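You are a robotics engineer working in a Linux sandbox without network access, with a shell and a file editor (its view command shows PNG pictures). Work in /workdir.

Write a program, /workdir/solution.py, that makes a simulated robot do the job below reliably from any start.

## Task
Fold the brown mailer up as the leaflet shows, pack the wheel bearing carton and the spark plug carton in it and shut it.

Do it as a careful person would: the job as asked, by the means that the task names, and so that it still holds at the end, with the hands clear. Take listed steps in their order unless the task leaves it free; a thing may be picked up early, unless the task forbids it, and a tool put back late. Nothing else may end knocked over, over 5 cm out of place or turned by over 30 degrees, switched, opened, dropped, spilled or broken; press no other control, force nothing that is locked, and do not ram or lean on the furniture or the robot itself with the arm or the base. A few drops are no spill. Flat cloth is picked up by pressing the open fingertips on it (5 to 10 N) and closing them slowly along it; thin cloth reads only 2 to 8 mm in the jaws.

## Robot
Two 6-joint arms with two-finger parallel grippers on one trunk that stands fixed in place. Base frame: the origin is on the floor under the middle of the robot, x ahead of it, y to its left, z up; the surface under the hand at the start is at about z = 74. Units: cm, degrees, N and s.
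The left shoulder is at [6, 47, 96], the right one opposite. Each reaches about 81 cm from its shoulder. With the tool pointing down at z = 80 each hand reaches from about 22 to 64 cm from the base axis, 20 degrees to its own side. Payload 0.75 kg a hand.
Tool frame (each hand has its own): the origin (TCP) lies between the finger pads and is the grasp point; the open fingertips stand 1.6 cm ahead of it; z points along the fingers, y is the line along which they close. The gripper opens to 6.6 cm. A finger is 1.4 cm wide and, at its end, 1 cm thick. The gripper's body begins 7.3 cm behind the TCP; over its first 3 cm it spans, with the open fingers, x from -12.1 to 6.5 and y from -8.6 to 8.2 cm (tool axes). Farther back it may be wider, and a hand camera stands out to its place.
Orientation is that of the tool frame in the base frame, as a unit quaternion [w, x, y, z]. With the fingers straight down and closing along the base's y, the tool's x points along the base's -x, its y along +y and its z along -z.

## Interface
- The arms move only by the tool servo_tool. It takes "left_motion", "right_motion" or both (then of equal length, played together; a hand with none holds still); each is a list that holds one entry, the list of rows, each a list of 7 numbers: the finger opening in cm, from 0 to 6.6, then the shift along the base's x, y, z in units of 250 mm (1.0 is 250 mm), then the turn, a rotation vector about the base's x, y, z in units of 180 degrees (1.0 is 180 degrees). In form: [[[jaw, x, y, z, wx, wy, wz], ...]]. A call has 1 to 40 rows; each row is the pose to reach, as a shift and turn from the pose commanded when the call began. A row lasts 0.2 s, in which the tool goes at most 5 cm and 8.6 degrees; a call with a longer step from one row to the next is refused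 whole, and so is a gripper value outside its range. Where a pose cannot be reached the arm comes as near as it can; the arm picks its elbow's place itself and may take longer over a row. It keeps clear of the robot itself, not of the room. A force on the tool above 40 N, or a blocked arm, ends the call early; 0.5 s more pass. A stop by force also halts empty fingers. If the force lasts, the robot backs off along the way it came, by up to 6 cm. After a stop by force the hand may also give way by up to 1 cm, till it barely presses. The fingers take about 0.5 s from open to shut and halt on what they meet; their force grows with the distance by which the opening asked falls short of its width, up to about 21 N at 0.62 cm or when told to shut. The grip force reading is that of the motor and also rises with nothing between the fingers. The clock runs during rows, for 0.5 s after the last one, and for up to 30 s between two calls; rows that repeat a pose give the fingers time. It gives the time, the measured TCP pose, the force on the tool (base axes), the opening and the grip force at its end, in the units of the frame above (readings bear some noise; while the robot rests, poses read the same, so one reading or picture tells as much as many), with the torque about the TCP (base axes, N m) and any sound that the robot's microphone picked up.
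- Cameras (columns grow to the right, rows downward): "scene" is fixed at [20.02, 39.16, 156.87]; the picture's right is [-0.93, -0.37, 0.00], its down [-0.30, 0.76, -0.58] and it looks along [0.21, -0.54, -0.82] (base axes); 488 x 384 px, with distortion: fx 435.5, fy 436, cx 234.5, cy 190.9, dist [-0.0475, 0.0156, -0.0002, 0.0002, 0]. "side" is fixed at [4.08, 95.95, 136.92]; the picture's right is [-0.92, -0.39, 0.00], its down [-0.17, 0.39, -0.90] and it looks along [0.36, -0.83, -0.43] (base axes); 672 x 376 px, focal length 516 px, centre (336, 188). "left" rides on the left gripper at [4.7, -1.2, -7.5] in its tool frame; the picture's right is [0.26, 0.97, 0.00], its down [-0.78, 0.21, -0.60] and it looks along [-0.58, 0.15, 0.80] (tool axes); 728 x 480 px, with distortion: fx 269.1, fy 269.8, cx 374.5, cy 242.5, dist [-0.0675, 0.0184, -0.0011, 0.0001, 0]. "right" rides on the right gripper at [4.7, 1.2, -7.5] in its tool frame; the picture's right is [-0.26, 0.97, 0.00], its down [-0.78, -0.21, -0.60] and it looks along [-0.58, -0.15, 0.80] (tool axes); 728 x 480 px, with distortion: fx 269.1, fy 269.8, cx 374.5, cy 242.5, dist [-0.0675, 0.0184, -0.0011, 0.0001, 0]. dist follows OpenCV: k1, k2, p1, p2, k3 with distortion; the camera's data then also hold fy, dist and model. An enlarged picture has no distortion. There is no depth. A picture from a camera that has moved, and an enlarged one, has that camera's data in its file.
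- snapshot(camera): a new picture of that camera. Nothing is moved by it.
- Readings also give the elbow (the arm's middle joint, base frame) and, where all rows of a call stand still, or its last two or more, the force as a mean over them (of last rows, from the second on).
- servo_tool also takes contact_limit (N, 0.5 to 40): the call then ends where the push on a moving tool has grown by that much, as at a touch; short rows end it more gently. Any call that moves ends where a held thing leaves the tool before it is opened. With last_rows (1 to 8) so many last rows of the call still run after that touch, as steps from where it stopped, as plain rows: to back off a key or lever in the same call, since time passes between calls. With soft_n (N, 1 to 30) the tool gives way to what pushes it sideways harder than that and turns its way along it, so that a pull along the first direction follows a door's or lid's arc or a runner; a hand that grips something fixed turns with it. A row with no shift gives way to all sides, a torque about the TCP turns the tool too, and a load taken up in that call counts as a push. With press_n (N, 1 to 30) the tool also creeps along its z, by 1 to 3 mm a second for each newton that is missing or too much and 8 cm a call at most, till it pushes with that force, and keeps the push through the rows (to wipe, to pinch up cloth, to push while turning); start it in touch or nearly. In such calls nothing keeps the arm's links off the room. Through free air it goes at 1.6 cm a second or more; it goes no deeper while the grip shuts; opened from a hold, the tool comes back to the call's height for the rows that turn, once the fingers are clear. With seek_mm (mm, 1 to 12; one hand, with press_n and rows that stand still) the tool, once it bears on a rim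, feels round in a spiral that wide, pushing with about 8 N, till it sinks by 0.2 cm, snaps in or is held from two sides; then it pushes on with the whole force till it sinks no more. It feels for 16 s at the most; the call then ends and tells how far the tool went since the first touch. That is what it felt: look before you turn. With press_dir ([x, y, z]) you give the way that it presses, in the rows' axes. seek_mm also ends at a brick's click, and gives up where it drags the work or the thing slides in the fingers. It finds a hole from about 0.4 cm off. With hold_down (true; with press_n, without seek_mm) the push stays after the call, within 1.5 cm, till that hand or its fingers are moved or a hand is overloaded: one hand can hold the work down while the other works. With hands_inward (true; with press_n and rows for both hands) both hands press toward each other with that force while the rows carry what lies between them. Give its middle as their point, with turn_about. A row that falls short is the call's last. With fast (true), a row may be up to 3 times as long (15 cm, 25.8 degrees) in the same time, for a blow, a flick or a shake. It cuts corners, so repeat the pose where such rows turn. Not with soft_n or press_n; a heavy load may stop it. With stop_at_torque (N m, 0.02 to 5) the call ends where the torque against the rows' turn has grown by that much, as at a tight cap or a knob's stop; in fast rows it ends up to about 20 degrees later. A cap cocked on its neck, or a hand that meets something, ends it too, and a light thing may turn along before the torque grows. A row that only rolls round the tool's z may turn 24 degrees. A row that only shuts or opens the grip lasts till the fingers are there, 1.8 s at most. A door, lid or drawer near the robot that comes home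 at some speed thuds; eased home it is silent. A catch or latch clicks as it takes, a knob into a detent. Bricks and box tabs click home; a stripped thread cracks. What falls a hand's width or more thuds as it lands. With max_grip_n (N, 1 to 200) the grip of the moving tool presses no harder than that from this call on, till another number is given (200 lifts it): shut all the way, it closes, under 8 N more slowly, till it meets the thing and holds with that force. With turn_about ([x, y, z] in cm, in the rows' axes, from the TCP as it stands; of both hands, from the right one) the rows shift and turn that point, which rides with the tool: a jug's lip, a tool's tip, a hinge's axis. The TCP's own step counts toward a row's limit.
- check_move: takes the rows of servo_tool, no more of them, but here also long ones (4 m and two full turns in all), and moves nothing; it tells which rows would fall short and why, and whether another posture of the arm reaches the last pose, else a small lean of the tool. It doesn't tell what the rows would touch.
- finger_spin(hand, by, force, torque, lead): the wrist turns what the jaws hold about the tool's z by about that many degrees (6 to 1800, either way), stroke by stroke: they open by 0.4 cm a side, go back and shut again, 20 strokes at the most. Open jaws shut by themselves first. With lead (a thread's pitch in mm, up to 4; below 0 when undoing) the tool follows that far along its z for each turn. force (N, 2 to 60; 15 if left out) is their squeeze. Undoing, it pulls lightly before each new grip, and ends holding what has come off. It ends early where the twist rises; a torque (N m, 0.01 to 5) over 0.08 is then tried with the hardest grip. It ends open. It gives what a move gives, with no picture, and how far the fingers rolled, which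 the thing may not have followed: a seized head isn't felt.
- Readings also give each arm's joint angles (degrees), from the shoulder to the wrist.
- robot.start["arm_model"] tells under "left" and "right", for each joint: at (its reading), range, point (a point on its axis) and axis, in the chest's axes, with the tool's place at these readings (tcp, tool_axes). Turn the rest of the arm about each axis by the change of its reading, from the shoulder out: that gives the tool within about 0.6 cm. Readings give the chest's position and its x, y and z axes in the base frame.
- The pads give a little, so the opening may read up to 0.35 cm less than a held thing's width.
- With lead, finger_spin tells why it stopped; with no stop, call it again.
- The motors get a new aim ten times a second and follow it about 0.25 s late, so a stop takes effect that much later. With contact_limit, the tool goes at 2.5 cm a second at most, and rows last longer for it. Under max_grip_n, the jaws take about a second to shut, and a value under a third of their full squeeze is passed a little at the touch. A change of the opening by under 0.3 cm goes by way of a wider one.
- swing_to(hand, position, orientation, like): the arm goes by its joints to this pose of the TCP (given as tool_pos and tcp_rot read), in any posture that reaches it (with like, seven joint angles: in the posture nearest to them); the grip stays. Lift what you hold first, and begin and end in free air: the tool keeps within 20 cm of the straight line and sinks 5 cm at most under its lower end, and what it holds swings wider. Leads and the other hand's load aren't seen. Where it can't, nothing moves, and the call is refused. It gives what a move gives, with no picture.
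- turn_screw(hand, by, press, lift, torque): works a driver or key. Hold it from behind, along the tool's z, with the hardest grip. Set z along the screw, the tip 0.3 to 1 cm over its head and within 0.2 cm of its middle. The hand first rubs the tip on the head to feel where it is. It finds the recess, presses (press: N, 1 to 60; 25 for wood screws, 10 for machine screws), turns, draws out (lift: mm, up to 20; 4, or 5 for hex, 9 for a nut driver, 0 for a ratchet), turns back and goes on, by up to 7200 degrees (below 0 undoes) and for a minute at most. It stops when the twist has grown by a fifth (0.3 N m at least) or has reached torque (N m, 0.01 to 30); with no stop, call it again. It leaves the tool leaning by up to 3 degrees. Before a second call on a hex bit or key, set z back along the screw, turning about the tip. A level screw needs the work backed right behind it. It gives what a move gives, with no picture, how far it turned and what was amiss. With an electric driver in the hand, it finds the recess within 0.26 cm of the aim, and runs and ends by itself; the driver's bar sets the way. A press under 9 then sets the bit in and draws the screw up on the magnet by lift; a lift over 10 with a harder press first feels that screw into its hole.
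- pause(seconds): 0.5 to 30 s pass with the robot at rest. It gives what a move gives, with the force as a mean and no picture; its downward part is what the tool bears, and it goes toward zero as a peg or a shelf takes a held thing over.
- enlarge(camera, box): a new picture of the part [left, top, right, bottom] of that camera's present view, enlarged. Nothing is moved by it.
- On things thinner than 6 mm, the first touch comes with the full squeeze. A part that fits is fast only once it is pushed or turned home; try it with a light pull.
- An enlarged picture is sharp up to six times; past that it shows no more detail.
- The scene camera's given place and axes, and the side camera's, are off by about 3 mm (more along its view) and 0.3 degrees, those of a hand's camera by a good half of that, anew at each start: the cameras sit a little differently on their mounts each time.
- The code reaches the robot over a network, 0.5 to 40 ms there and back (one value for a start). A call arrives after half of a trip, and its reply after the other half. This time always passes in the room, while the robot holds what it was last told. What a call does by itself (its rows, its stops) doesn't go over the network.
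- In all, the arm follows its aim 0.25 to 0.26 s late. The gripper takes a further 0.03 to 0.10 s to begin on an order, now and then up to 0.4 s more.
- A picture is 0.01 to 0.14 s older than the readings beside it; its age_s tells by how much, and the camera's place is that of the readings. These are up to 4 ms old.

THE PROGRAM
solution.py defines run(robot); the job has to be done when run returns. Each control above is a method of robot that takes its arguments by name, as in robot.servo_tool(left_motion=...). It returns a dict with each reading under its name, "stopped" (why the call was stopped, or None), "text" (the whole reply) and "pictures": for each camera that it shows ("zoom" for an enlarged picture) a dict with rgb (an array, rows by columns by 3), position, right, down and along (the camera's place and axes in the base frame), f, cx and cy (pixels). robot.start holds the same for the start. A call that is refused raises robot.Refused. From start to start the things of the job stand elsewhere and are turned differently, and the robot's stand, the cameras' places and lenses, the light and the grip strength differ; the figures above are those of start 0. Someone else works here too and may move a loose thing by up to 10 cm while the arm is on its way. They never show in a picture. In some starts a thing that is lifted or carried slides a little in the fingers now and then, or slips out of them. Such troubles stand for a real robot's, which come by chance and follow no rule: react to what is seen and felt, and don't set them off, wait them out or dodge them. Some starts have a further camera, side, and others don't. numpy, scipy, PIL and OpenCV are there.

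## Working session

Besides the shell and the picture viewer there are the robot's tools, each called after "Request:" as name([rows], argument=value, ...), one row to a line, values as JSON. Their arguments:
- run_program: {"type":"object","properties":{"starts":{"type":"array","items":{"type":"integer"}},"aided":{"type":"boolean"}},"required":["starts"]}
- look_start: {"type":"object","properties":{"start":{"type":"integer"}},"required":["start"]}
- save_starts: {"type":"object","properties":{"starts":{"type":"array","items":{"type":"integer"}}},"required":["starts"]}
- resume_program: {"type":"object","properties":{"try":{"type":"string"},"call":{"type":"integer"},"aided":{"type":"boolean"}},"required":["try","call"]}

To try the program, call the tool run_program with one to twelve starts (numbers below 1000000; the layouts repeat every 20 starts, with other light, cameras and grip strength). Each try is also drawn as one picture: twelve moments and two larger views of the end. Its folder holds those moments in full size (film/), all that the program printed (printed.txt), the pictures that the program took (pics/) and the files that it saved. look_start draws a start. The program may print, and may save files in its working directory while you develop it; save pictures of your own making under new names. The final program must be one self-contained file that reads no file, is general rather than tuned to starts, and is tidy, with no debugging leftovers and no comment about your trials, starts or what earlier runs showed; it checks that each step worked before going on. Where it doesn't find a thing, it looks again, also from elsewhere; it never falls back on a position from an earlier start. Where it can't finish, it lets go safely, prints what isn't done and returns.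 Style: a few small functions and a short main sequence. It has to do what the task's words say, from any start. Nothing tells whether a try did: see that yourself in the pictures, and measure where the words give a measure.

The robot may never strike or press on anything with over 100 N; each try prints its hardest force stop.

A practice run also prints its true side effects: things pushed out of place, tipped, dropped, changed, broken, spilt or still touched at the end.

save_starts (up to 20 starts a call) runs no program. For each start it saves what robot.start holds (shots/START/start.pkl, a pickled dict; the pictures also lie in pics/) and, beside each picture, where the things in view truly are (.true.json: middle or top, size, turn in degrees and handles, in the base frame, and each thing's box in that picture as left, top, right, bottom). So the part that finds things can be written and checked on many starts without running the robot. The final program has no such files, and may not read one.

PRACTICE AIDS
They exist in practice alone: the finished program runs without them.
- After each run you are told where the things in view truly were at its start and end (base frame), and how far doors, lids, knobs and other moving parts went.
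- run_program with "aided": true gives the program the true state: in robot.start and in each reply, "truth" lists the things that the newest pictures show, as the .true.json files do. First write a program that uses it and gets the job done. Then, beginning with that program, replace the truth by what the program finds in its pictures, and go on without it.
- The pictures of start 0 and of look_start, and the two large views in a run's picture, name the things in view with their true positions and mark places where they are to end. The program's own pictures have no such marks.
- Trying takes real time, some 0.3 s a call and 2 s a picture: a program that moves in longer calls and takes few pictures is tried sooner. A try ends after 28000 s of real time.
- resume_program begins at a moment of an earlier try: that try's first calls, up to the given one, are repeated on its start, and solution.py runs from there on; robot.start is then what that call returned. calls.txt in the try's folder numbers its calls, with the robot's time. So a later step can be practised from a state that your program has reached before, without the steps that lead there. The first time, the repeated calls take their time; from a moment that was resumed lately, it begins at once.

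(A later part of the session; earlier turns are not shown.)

```bash
cd /workdir && ls && cat mk.sh && wc -l src/*.py solution.py && tail -30 /tmp/ns.txt; ps aux | grep python | head
```

```text
__pycache__
d.sh
dev
dev2
dry.py
ed.py
geo.py
lib.py
logs.py
mk.sh
mont.py
odd.sh
p.sh
pics
plot.py
pr.sh
q.sh
r.sh
rect.py
runs
shots
solution.py
src
start0
t.py
top.py
top2.py
#!/bin/bash
# [X="aided extra"] mk.sh [run mark]
cd /workdir; (cat src/*.py dev2/hooks.py; for f in ${X-aided}; do cat dev2/$f.py; done
if [ -n "$1" ]; then echo "D.RESUME='$(base64 -w0 $(ls -d runs/$1*)/mark$2.pkl)'"; python3 -c "
import pickle,sys;print('call',pickle.load(open('$(ls -d runs/$1*)/mark$2.pkl','rb'))['calls'],file=sys.stderr)"; fi) > solution.py; python3 -m py_compile solution.py
   218 src/a_geometry.py
   349 src/b_vision.py
   194 src/c_motion.py
    62 src/d_things.py
   650 src/e_steps.py
    62 src/f_main.py
  1647 solution.py
  3182 total
== 441 seen 0.92 ag 0.98 doff 0.00 -0.00 dcal [-0.  0. -0.  0.  0. -0. -0.  0. -0.  0. -0. -0.] n=70 mean ag 0.917 e 0.03
  69 roll_side[-1] 1 5 ag0.89 e0.1 front:86>97(86)
== 443 seen 0.96 ag 0.97 doff -0.02 0.01 dcal [-0. -0.  0.  0. -0.  0.  0. -0.  0.  0. -0. -0.] n=53 mean ag 0.926 e 0.02
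  29 raise_back[] 0 3 ag0.93 e0.0 Rout:0>11(0)
== 444 seen 0.90 ag 0.97 doff 0.00 -0.01 dcal [ 0.  0. -0. -0.  0. -0. -0. -0.  0.  0. -0. -0.] n=60 mean ag 0.910 e 0.05
  53 roll_side[-1] 1 1 ag0.83 e0.7
== 445 seen 0.94 ag 0.98 doff 0.03 -0.04 dcal [ 0.   0.  -0.1 -0.   0.  -0.  -0.  -0.   0.   0.  -0.  -0. ] n=52 mean ag 0.924 e 0.03
agent     7534  0.0  0.0   4320  2680 ?        S    21:24   0:00 grep python
```

```bash
cd /workdir && cat src/a_geometry.py src/b_vision.py
```

```text
"""Fold the brown mailer, pack the two cartons in it and shut it.

Lengths are in cm and angles in degrees. A pose is (point, axes[, jaw opening]) of the middle between the fingertips.
Mailer coordinates: u to its right, v toward the lid, z up, from the middle of its base. A side s is -1 (left) or 1.
Card springs back, so each crease is bent past its final angle and held there for a while.
"""
import re
from collections import namedtuple
from contextlib import suppress
from functools import partial
from itertools import product

import cv2
import numpy as np
from scipy.spatial.transform import Rotation

A = np.array
UP = A([0, 0, 1.0])
TABLE = 74.0                       # height of the table's top
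TIP = 1.6                          # from the TCP to the fingertips
THICK = 0.16                       # of the card
SIDE = {'left': 1, 'right': -1}    # sign of y on each arm's side
HAND = {-1: 'left', 1: 'right'}    # the hand, and the mailer's panels, of side s


class Failed(Exception):
    """A step that could not be done."""


# Geometry

def norm(v):
    return np.linalg.norm(v, axis=-1)


def unit(v):
    return A(v, float) / norm(v)


def cs(angle):
    return np.cos(np.radians(angle)), np.sin(np.radians(angle))


def wrap(angle, period=360):
    return (angle + period / 2) % period - period / 2


def rot(vector):
    """Rotation matrix of a rotation vector."""
    return cv2.Rodrigues(np.radians(A(vector, float)))[0]


def rotvec(R):
    return Rotation.from_matrix(R).as_rotvec(degrees=True)


def rx(angle):
    return rot([angle, 0, 0])


def ry(angle):
    return rot([0, angle, 0])


def rz(angle):
    return rot([0, 0, angle])


def frame(z, x):
    """Tool axes with the fingers along z and the camera side toward x."""
    z = unit(z)
    x = unit(A(x, float) - z * np.dot(x, z))
    return np.c_[x, np.cross(z, x), z]


def hom(p, R):
    """Homogeneous transform."""
    T = np.eye(4)
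    T[:3, :3], T[:3, 3] = R, p
    return T


def apply(T, points):
    return A(points, float) @ T[:3, :3].T + T[:3, 3]


# The arms' build

FLANGE = A([[0, 0, 1.0], [0, 1, 0], [-1, 0, 0]])


def shoulder(hand):
    return A([6, 47.0 * SIDE[hand], 96])


def chain(hand, q):
    """Shoulder, elbow, wrist, joint axes and tool axes at joint angles q."""
    s = SIDE[hand]
    R1 = rz(-s * q[0])
    R3 = R1 @ ry(q[1] + q[2] - 90)
    R4 = R3 @ rx(-s * q[3])
    R = R4 @ ry(q[4]) @ rx(-s * q[5]) @ FLANGE
    elbow = shoulder(hand) + R1 @ ry(q[1]) @ [6, 0, 30]
    axes = A([-s * UP, R1[:, 1], R1[:, 1], -s * R3[:, 0], R4[:, 1], -s * R[:, 2]])
    return shoulder(hand), elbow, elbow + 30 * R3[:, 0], axes, R


def forward(hand, q):
    """The pose at joint angles q."""
    _, _, wrist, _, R = chain(hand, q)
    return wrist + (20 + TIP) * R[:, 2], R


def stretch(hand, p, R):
    """Vector from the shoulder to the wrist."""
    return p - (20 + TIP) * R[:, 2] - shoulder(hand)


def inverse(hand, p, R):
    """The joint angles of a pose."""
    s, d, upper = SIDE[hand], stretch(hand, p, R), np.hypot(6, 30)
    span, heading = norm(d), np.degrees(np.arctan2(d[1], d[0]))
    cosines = [(span ** 2 + 36) / (2 * upper * span), (span ** 2 - upper ** 2 - 900) / (60 * upper)]
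    lift, bend = np.degrees(np.arccos(np.clip(cosines, -1, 1)))
    q1, q2 = 78.69 - np.degrees(np.arcsin(d[2] / span)) - lift, bend + 11.31
    M = (rz(heading) @ ry(q1 + q2 - 90)).T @ R @ FLANGE.T
    wrist = [-s * np.arctan2(M[1, 0], -M[2, 0]), np.arccos(np.clip(M[0, 0], -1, 1)), -s * np.arctan2(M[0, 1], M[0, 2])]
    return np.r_[-s * heading, q1, q2, np.degrees(wrist)]


def strain(hand, p, R, jaw=0):
    """Near zero for a pose that the arm reaches with ease, and with the gripper clear of the robot's stand."""
    q, corners = inverse(hand, p, R), A([corner for box in hand_boxes(jaw) for corner in product(*box)]) @ R.T + p
    excess = [norm(stretch(hand, p, R)) - 57.5, (abs(q[5]) - 140) / 10, (abs(q[3]) - 100) / 10, (q[4] - 115) / 3,
              (25 - q[4]) / 5, 3 * np.minimum(20 - corners[:, 0], 84.5 - corners[:, 2]).max()]
    return np.maximum(excess, 0).sum() + abs(q[5]) / 500


def natural(hand, p, lean=0):
    """Tool axes with an unrolled wrist and the fingers leaning away from the shoulder."""
    out = unit((p - shoulder(hand)) * [1, 1, 0])
    return rot(np.cross(out, UP) * lean) @ frame(-UP, -out)


def hand_boxes(jaw):
    """The gripper as boxes in tool axes: camera, body, fingers."""
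    boxes = [((2.3, 6.5), (-2.6, 2.6), (-11.5, -8.7)), ((-2.3, 2.3), (-8, 8), (-11.3, -8.8)),
             ((-12.1, -7), (-2.3, 2.3), (-15, -10.8)), ((-7, 2.3), (-3, 3), (-15, -12)), ((-4, 4), (-4, 4), (-25, -12))]
    finger = (-1.5, 0, .7, 1), (-3.2, -1.5, 1.3, 1.6), (-5, -3.2, 2, 2.4), (-8.8, -5, 2.8, 2.8)
    for s, (z0, z1, x, y) in product((-1, 1), finger):
        boxes.append(((-x, x), sorted((s * jaw / 2, s * (jaw / 2 + y))), (z0, z1)))
    return A(boxes)


# The mailer's build

def mirrored(*half):
    return [*half, *((-u, v) for u, v in half[::-1])]


def blank_panels():
    """For each panel: its parent, a point of its crease, the crease's axis and its outline in the flat blank."""
    panels = {
        'base': (None, (0, 0), (1, 0), mirrored((8.58, -4.6), (8.58, 4.6))),
        'front': ('base', (0, -4.6), (-1, 0),
                  mirrored((.01, -9.4), (.6, -9.6), (.95, -10), (1.08, -10.45), (8.34, -10.45), (8.34, -4.6))),
        'back': ('base', (0, 4.6), (1, 0), mirrored((8.34, 4.6), (8.34, 10.5))),
        'lid': ('back', (0, 10.5), (1, 0), mirrored((7.77, 10.5), (7.77, 19.45))),
        'tuck': ('lid', (0, 19.45), (1, 0),
                 mirrored((7.36, 19.45), (7.36, 22.6), (7.18, 23.5), (6.7, 24.2), (6, 24.65), (5.2, 24.8)))}
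    ear = [(8.34, 4.8), (12.05, 4.8), (12.47, 5.2), (12.47, 8.75), (10, 10.22), (8.34, 10.3)]
    for s, side in HAND.items():
        for name, parent, u, outline in (
                ('outer', 'base', 8.58, [(8.58, -4.65), (14.47, -4.65), (14.47, 4.65), (8.58, 4.65)]),
                ('top', side + ' outer', 14.47, [(14.47, -4.38), (14.96, -4.36), (14.96, 4.36), (14.47, 4.38)]),
                ('inner', side + ' top', 14.96, [(14.96, -4.36), (20.62, -4.08), (20.62, 4.08), (14.96, 4.36)]),
                ('front ear', 'front', 8.34, [(u, -v) for u, v in ear[::-1]]),
                ('back ear', 'back', 8.34, ear),
                ('wing', 'lid', 7.77, [(7.77, 10.7), (8.6, 10.85), (9.5, 11.2), (10.3, 11.7), (11.2, 12.4), (12, 13.3),
                                       (12.82, 14.45), (12.82, 17.15), (7.77, 18.95)])):
            panels[f'{side} {name}'] = (parent, (s * u, 0), (0, -s), [(s * a, b) for a, b in outline][::s])
    return panels


PANELS = blank_panels()
CREASES = list(PANELS)[1:]
EARS = {(s, f): f'{HAND[s]} {wall} ear' for s in HAND for f, wall in ((-1, 'front'), (1, 'back'))}


def place(state):
    """Each panel's transform from blank to base coordinates; state holds x, y, yaw and the creases' angles."""
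    T = {'base': hom([state['x'], state['y'], TABLE + THICK / 2], rz(state['yaw']))}
    for name in CREASES:
        parent, at, axis, _ = PANELS[name]
        R, at = rot(A([*axis, 0]) * state.get(name, 0)), A([*at, 0])
        T[name] = T[parent] @ hom(at - R @ at, R)
    return T


def edge_points(name, spacing):
    """Points along a panel's outline, each with the outline's direction."""
    corners = A([(u, v, 0) for u, v in PANELS[name][3]])
    return [(a + (b - a) * t, unit(b - a)) for a, b in zip(corners, np.roll(corners, -1, 0))
            for t in np.linspace(0, 1, int(norm(b - a) / spacing) + 1, endpoint=False)]


EDGE_PANEL, EDGE, ALONG = map(A, zip(*[(i, *e) for i, name in enumerate(PANELS) for e in edge_points(name, .5)]))
RIM_PANEL, RIM, _ = map(A, zip(*[(i, *e) for i, name in enumerate(PANELS) for e in edge_points(name, 3)]))


def in_room(state, points, panel=EDGE_PANEL):
    """Blank points, each on its panel, in base coordinates."""
    T = A(list(place(state).values()))[panel]
    return np.einsum('nij,nj->ni', T[:, :3, :3], points) + T[:, :3, 3]


def outlines(state):
    return in_room(state, RIM, RIM_PANEL)


# Seeing

Carton = namedtuple('Carton', 'middle yaw size')
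CARTON_AREA = (19, 72), (-46, 13)


def reading(reply, hand):
    """A hand's pose as its motors read it."""
    w, x, y, z = reply[hand + '_tcp_rot']
    R = Rotation.from_quat([x, y, z, w]).as_matrix()
    return A(reply[hand + '_tool_pos']) + TIP * R[:, 2], R


def sample(image, xy):
    """Interpolated values at pixel positions, NaN outside the picture."""
    flat = np.nan_to_num(xy).reshape(len(xy), -1, 2).astype('f')
    values = cv2.remap(image, flat[..., 0], flat[..., 1], cv2.INTER_LINEAR, borderValue=(np.nan,) * 3)
    return values.reshape(xy.shape[:-1] + image.shape[2:])


def cardness(rgb):
    """How brown a colour is."""
    return (rgb[..., 0] - .6 * rgb[..., 1] - .4 * rgb[..., 2]) / (rgb.sum(-1) + 25)


def new_calibration():
    """Per arm its joints' errors, per camera its mounting error; the cameras' colours are added later."""
    keys = [*SIDE, *(camera + ' mount' for camera in ('scene', 'side', *SIDE))]
    return {key: np.zeros(6) for key in keys}


class View:
    """One picture with the robot's posture at that moment."""

    def __init__(self, camera, picture, reply, cal):
        self.camera, self.picture = camera, picture
        self.joints = {hand: inverse(hand, *reading(reply, hand)) for hand in SIDE}
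        self.jaws = {hand: reply[hand + '_opening'] for hand in SIDE}
        self.mount = hom(picture['position'], np.c_[picture['right'], picture['down'], picture['along']])
        if camera in SIDE:
            self.mount = np.linalg.inv(hom(*reading(reply, camera))) @ self.mount
        self.rgb = cv2.GaussianBlur(picture['rgb'].astype('f'), (0, 0), .7)
        self.update(cal)

    def pose(self, cal):
        """The camera's transform under a calibration."""
        error = cal[self.camera + ' mount']
        T = self.mount @ hom(error[:3], rot(error[3:]))
        return hom(*forward(self.camera, self.joints[self.camera] + cal[self.camera])) @ T if self.camera in SIDE else T

    def update(self, cal):
        """Work out the camera's place, the robot's pixels and how much each pixel looks like card (0 to 1)."""
        self.T, colour = self.pose(cal), cardness(self.rgb)
        self.robot = self.robot_mask(cal)
        table = np.median(colour)
        table, card = cal.get(self.camera + ' colours', (table, table + .085))
        share = (colour - table) / (card - table)
        self.card = np.clip(np.minimum(share, 2.8 - share), 0, 1).astype('f')
        self.evidence = cv2.resize((2 * self.card - 1) * (1 - self.robot), None, fx=.25, fy=.25, interpolation=cv2.INTER_AREA)

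    def project(self, points, T=None):
        """The pixels of points in the room."""
        T, c = self.T if T is None else T, self.picture
        d = (points - T[:3, 3]) @ T[:3, :3]
        x, y = (d[..., i] / np.maximum(d[..., 2], .5) for i in (0, 1))
        k1, k2, p1, p2, _ = c.get('dist', np.zeros(5))
        r = np.minimum(x * x + y * y, 4)
        g = 1 + k1 * r + k2 * r * r
        x, y = x * g + 2 * p1 * x * y + p2 * (r + 2 * x * x), y * g + p1 * (r + 2 * y * y) + 2 * p2 * x * y
        return np.clip(np.stack([x * c['f'] + c['cx'], y * c.get('fy', c['f']) + c['cy']], -1), -1e4, 1e4)

    def rays(self, pixels):
        """The pixels' directions in the room."""
        c = self.picture
        K = A([[c['f'], 0, c['cx']], [0, c.get('fy', c['f']), c['cy']], [0, 0, 1]], float)
        xy = cv2.undistortPoints(A(pixels, float).reshape(-1, 1, 2), K, A(c.get('dist', np.zeros(5)), float))[:, 0]
        return np.c_[xy, np.ones(len(xy))] @ self.T[:3, :3].T

    def robot_mask(self, cal):
        """The pixels that the robot's stand, arms and hands may cover."""
        height, width = self.rgb.shape[:2]
        grid = np.stack(np.meshgrid(np.arange(3, width, 6), np.arange(3, height, 6)), -1)
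        rays, solids = self.rays(grid), [(np.eye(4), A([((-20, 19), (-60, 60), (80, 84))]))]
        for hand, q in self.joints.items():
            base, elbow, wrist, axes, _ = chain(hand, q + cal[hand])
            own = int(hand == self.camera)
            boxes = hand_boxes(self.jaws[hand])[own:] + A([-1, 1]) * (.15 if own else .7)
            solids.append((hom(*forward(hand, q + cal[hand])), boxes))
            for a, b in ((base - 13 * UP, base), (base, elbow), (elbow, wrist)):
                solids.append((hom(a, frame(b - a, axes[1])), A([((-5, 5), (-6, 6), (-4, norm(b - a) + 4))])))
        hit = np.zeros(len(rays), bool)
        for T, boxes in solids:
            origin, slopes = (self.T[:3, 3] - T[:3, 3]) @ T[:3, :3], 1 / (rays @ T[:3, :3] + 1e-9)
            for box in boxes:
                a, b = (box[:, 0] - origin) * slopes, (box[:, 1] - origin) * slopes
                hit |= np.maximum(np.minimum(a, b).max(1), 0) < np.maximum(a, b).min(1)
        mask = cv2.dilate(hit.reshape(grid.shape[:2]).astype('f'), np.ones((2, 2)))
        return cv2.resize(mask, (width, height))

    def render(self, room, T=None, scale=1):
        """The mailer's silhouette, given its outlines in the room."""
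        T = self.T if T is None else T
        mask = np.zeros(np.round(A(self.rgb.shape[:2]) * scale).astype(int), np.uint8)
        ahead = (room - T[:3, 3]) @ T[:3, 2] > 1
        pixels = np.round(((self.project(room[ahead], T) + .5) * scale - .5) * 8).astype(np.int32)
        cuts = np.searchsorted(RIM_PANEL[ahead], range(len(PANELS) + 1))
        for start, end in zip(cuts, cuts[1:]):
            if end > start + 2:
                cv2.fillPoly(mask, [pixels[start:end]], 1, shift=3)
        return mask

    def contour(self, state, T):
        """The edge points that lie on the silhouette: panel, blank point, pixel and outward normal."""
        inner = EDGE + ALONG * .1
        room = in_room(state, inner)
        middle, ahead, beside, above = (self.project(in_room(state, inner + d), T) for d in
                                        (0, ALONG * .05, np.cross(ALONG, UP) * .05, UP * .05))
        normal = (ahead - middle)[:, ::-1] * [1, -1]
        normal *= (np.sign(((beside - middle) * normal).sum(1)) / (norm(normal) + 1e-9))[:, None]
        points = inner + np.sign(((above - middle) * normal).sum(1))[:, None] * UP * THICK / 2
        pixels = self.project(in_room(state, points), T)
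        outside = pixels[:, None] + normal[:, None] * A([2, 4, 6])[:, None]
        silhouette = self.render(outlines(state), T, 2).astype('f')
        covered = sample(silhouette, outside * 2 + .5).max(1) + sample(self.robot, outside).max(1)
        keep = (covered == 0) & ((room - T[:3, 3]) @ T[:3, 2] > 3)
        return EDGE_PANEL[keep], points[keep], pixels[keep], normal[keep]

    def match(self, state, T, reach):
        """The contour's points, each moved to the strongest card edge within reach (pixels)."""
        panel, points, pixels, normal = self.contour(state, T)
        if not len(panel):
            return panel, points, pixels, normal
        steps, k = np.arange(-reach - 3, reach + 4), np.arange(len(panel))
        line = pixels[:, None] + normal[:, None] * steps[:, None]
        card = sample(self.card, line)
        drop = (card[:, 1:-5] + card[:, 2:-4] - card[:, 4:-2] - card[:, 5:-1]) / 2
        drop = np.nan_to_num(drop * (sample(self.robot, line)[:, 6:] == 0))
        best = np.argmax(drop * (1 - .4 * (steps[3:-3] / reach) ** 2), 1)
        i = np.clip(best, 1, 2 * reach - 1)
        bend = np.minimum(drop[k, i - 1] - 2 * drop[k, i] + drop[k, i + 1], -1e-6)
        shift = i - reach + np.clip((drop[k, i - 1] - drop[k, i + 1]) / 2 / bend, -1, 1)
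        keep = (drop[k, best] > .25) & (best == i)
        return panel[keep], points[keep], (pixels + normal * shift[:, None])[keep], normal[keep]

    def pixel_size(self, point):
        return norm(point - self.T[:3, 3]) / self.picture['f']


def fit(views, known, spread, reaches):
    """Adjust the entries of known (mailer state and calibration) that spread names, so that the silhouettes fit.

    Returns the adjusted entries and the share of the expected contour that was found."""
    sigma = np.concatenate([np.atleast_1d(s) for s in spread.values()])
    cuts = np.cumsum([np.size(s) for s in spread.values()])[:-1]

    def varied(x):
        parts = np.split(x * sigma, cuts)
        return {**known, **{key: known[key] + d.reshape(np.shape(known[key])) for key, d in zip(spread, parts)}}

    def misses(x, found):
        now = varied(x)
        panel, points, pixels, normal = map(np.concatenate, zip(*found))
        rooms = np.split(in_room(now, points, panel), np.cumsum([len(f[0]) for f in found])[:-1])
        return ((np.concatenate([v.project(r, v.pose(now)) for v, r in zip(views, rooms)]) - pixels) * normal).sum(1)

    x = np.zeros(len(sigma))
    for reach in reaches:
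        now = varied(x)
        found = [v.match(now, v.pose(now), reach) for v in views]
        miss = misses(x, found)
        slope = np.stack([(misses(x + d * 1e-3, found) - miss) * 1e3 for d in np.eye(len(x))], 1)
        step = 0 * x
        for widen in np.linspace(3, 1, 10):
            scale = max(reach / 6, 1) * widen
            weight = .1 / (scale ** 2 + (miss + slope @ step) ** 2)
            step = -np.linalg.solve(slope.T * weight @ slope + np.eye(len(x)), slope.T @ (weight * miss) + x)
        x = x + step
    now = varied(x)
    expected = sum(len(v.contour(now, v.pose(now))[0]) for v in views)
    return now, (abs(misses(x, found)) < 2).sum() / (expected + 20)


def search(views, start, expected, changed, creases):
    """Shift start and bend these creases until the silhouettes cover most card and least table."""
    middle = A([start['x'], start['y'], TABLE + 4])
    areas = [(4 * view.pixel_size(middle)) ** 2 for view in views]

    def score(state):
        room, change = outlines(state), {key: abs(state[key] - expected[key]) for key in state}
        doubt = min(3 * np.hypot(change['x'], change['y']) + change['yaw'] / 2, 20)
        doubt += sum(min(change[name] / 12, 4) if name in changed else min(change[name] / 3, 10) for name in CREASES)
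        return sum(area * np.vdot(view.render(room, scale=.25), view.evidence) for view, area in zip(views, areas)) - doubt

    def shifted(x, y, turn):
        return {**state, 'x': state['x'] + x, 'y': state['y'] + y, 'yaw': state['yaw'] + 4 * turn}

    def angles(name):
        grid = range(0 if PANELS[name][0] == 'base' else -24, 145, 12)
        return [state[name], expected[name], *(angle for angle in grid if name in changed or abs(angle - expected[name]) > 15)]

    state = start
    for steps in ((8, 4, 4, 2, 2, 1), (1, 1, .5)):
        for step in steps:
            moves = [move for move in product((0, -step, step), repeat=3) if np.count_nonzero(move) <= 1 + (step > 2)]
            state = max((shifted(*move) for move in moves), key=score)
        for name in (name for name in CREASES if name in creases):
            pair = [name] + [child for child in CREASES if PANELS[child][0] == name and 'outer' in name and child in changed]
            state = max(({**state, **dict(zip(pair, values))} for values in product(*map(angles, pair))), key=score)
        creases = [name for name in creases if state[name] != start[name]]
    return state


def measure(views, expected, cal, changed):
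    """The mailer's state and the share of its contour that was found; bolder guesses are tried while that is low."""
    def refine(state, reaches=(12, 6, 3)):
        spread = {name: 8 if name in changed or state[name] != expected[name] else 2 + 2 * (name == 'back') for name in CREASES}
        spread.update({view.camera + ' mount': np.repeat((.06, .2) if view.camera in SIDE else (.03, .04), 3) for view in views})
        known, agreement = fit(views, {**cal, **state}, {**spread, 'x': .7, 'y': .7, 'yaw': 3}, reaches)
        return {key: float(known[key]) for key in state}, agreement

    best = refine(search(views, expected, expected, changed, changed))
    for guess in (lambda: refine(expected, (20, 12, 6, 3)), lambda: refine(search(views, best[0], expected, changed, CREASES)),
                  lambda: refine(search(views, expected, expected, CREASES, CREASES))):
        if best[1] < .92:
            best = max(best, guess(), key=lambda result: result[1] + .02 * (result is best))
    return best


def ear_stands_out(view, state, name):
    """An ear before other card has no silhouette, so this goes by the brightness along its free edge."""
    free = (EDGE_PANEL == [*PANELS].index(name)) & (abs(EDGE[:, :2]) > [8.8, 5.2]).all(1)

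    def contrast(angle):
        T = place({**state, name: angle})[name]
        at, ahead = (view.project(apply(T, EDGE[free] + d * ALONG[free])) for d in (0, .05))
        normal = (ahead - at)[:, ::-1] * [1, -1] / norm(ahead - at)[:, None]
        shade = np.log(sample(view.rgb, at[:, None] + normal[:, None] * np.arange(-2, 3)[:, None]).sum(-1) + 30)
        return np.nan_to_num(np.minimum(np.ptp(shade, axis=1) / .2, 1), nan=.5).mean()

    return max(map(contrast, range(-10, 66, 3))) > max(map(contrast, range(77, 108, 3))) + .35


def table_grid(xs, ys, height=0):
    """Points over a part of the table, half a centimetre apart."""
    x, y = np.meshgrid(np.arange(*xs, .5), np.arange(*ys, .5))
    return np.stack([x, y, np.full(x.shape, TABLE + height)], -1)


def find_blank(views):
    """Search the table for the flat blank; returns its state and the share of it that was seen."""
    ground, votes = table_grid((0, 85), (-50, 50)), 0
    for view in views:
        evidence = np.maximum(2 * view.card - 1, view.robot - 1)
        votes = votes + np.nan_to_num(sample(evidence, view.project(ground))) * ((ground - view.T[:3, 3]) @ view.T[:3, 2] > 1)
    votes, best = np.clip(votes, -1, 1).astype('f'), (-1e9,)
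    for yaw in range(-180, 180, 3):
        corners, shape = in_room({'x': 27, 'y': 27, 'yaw': yaw}, EDGE)[:, :2] * 2, np.zeros((109, 109), 'f')
        for i in range(len(PANELS)):
            cv2.fillPoly(shape, [np.round(corners[EDGE_PANEL == i]).astype(np.int32)], 1)
        score = cv2.filter2D(votes, -1, shape, borderType=cv2.BORDER_CONSTANT) / shape.sum()
        best = max(best, (score.max(), *ground.reshape(-1, 3)[score.argmax(), :2], yaw))
    return dict(dict.fromkeys(CREASES, 0.0), x=best[1], y=best[2], yaw=float(best[3])), best[0]


def learn_colours(views, state, cal):
    """Note for each camera how table and card look in it."""
    for camera in {view.camera for view in views}:
        table, card = [], []
        for view in (v for v in views if v.camera == camera):
            mask, colour, free = view.render(outlines(state)), cardness(view.rgb), view.robot == 0
            table.append(colour[free & (cv2.dilate(mask, np.ones((25, 25))) > cv2.dilate(mask, np.ones((7, 7))))])
            card.append(colour[free & (cv2.erode(mask, np.ones((5, 5))) > 0)])
        table, card = np.concatenate(table), np.concatenate(card)
        if min(len(table), len(card)) > 200 and np.median(card) > np.median(table) + .04:
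            cal[camera + ' colours'] = (np.median(table), np.median(card))
    for view in views:
        view.update(cal)


def calibrate(views, state, cal):
    """Fit the joints' and cameras' errors to pictures of the flat blank; returns the state and how well all agree."""
    spread = {'x': 2, 'y': 2, 'yaw': 4}
    for camera in sorted({view.camera for view in views}):
        spread[camera + ' mount'] = np.full(6, .15 if camera in SIDE else .3)
        if camera in SIDE:
            spread[camera] = A([.6, .5, .5, 1.8, 1.8, 2.5])
    for reaches in ((40, 30, 20, 12), (12, 6, 4, 3)):
        known, agreement = fit(views, {**cal, **state}, spread, reaches)
        state = {key: known[key] for key in state}
        cal.update({key: known[key] for key in new_calibration()})
        for view in views:
            view.update(cal)
        learn_colours(views, state, cal)
    return state, agreement


def blueness(rgb):
    return np.clip((rgb[..., 2] - rgb[..., 0]) / (rgb.sum(-1) + 25) / .08 - 1, 0, 1)


def redness(rgb):
    red, green, blue = np.moveaxis(rgb, -1, 0)
    return np.clip((red - green - np.maximum(green - blue, 0)) / (rgb.sum(-1) + 25) / .08 - .6, 0, 1)


def carton_score(views, marks, size, poses):
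    """For each pose (x, y, yaw) of a carton: how well the marked pixels fill its outline, and its top's edges show."""
    half, height = A(size[:2]) / 2, size[2]
    rim, out = map(A, zip(*[((side + t * side[::-1]) * half, side) for side in A([(-1, 0), (1, 0), (0, -1), (0, 1)])
                            for t in np.linspace(-.85, .85, int(half @ abs(side[::-1])) + 3)]))
    points = np.concatenate([np.c_[rim + d * out, np.full(len(rim), TABLE + z)] for z in (height, 0) for d in (-.2, .2)])
    (x, y, _), (c, s) = points.T, cs(poses[:, 2:])
    room, score = np.stack(np.broadcast_arrays(poses[:, :1] + c * x - s * y, poses[:, 1:2] + s * x + c * y, points[:, 2]), -1), 0
    for view, mark in zip(views, marks):
        pixels = view.project(room)
        inner, outer, *_ = np.split(np.log(sample(view.rgb, pixels) + 15), 4, 1)
        top, beside_top, foot, beside_foot = np.split(sample(mark, pixels), 4, 1)
        each = np.minimum(norm(inner - outer), .4) + (top + foot - np.minimum(beside_top, beside_foot)) / 2
        score = score + np.nan_to_num(each, nan=.5).mean(1) * min(.06 / view.pixel_size(room[0, 0]), 1) ** .5
    return score


def spot_carton(views, size, tint):
    """The place where a carton's colour shows most, or None."""
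    ground, votes = table_grid(*CARTON_AREA, size[2]), 0
    for view in views:
        pixels = view.project(ground)
        votes = votes + np.nan_to_num(np.maximum(sample(tint(view.rgb), pixels) - .15, -.15) * (1 - sample(view.robot, pixels)))
    votes = cv2.GaussianBlur(votes, (0, 0), 2.2)
    return ground.reshape(-1, 3)[votes.argmax()] if votes.max() > .15 else None


def find_carton(views, size, tint, expected=None):
    """A carton's place, or None. Its colour tells where to look; where glare hides that, the expected place does."""
    spot = spot_carton(views, size, tint)
    if spot is None and expected is None:
        return None
    ground, marks, pose = table_grid(*CARTON_AREA), [], (expected if spot is None else spot) * [1, 1, 0]
    for view in views:
        pale = np.where(view.robot > 0, np.nan, np.log(view.rgb.min(-1) + 15))
        around = sample(pale, view.project(ground[norm(ground[..., :2] - pose[:2]) < 9]))
        table = np.nanmedian(around) if np.isfinite(around).any() else np.inf
        marks.append(np.minimum(2 * tint(view.rgb) + np.maximum((pale - table) / .15 - .8, 0), 1))
    for shift, turn, n in ((3.5, 90, 15), (3, 15, 13), (.5, 8, 7), (.15, 3, 7)):
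        poses = pose + A(list(product(*(np.linspace(-d, d, n) for d in (shift, shift, turn)))))
        pose = poses[carton_score(views, marks, size, poses).argmax()]
    return Carton(A([*pose[:2], TABLE]), pose[2], size)
```

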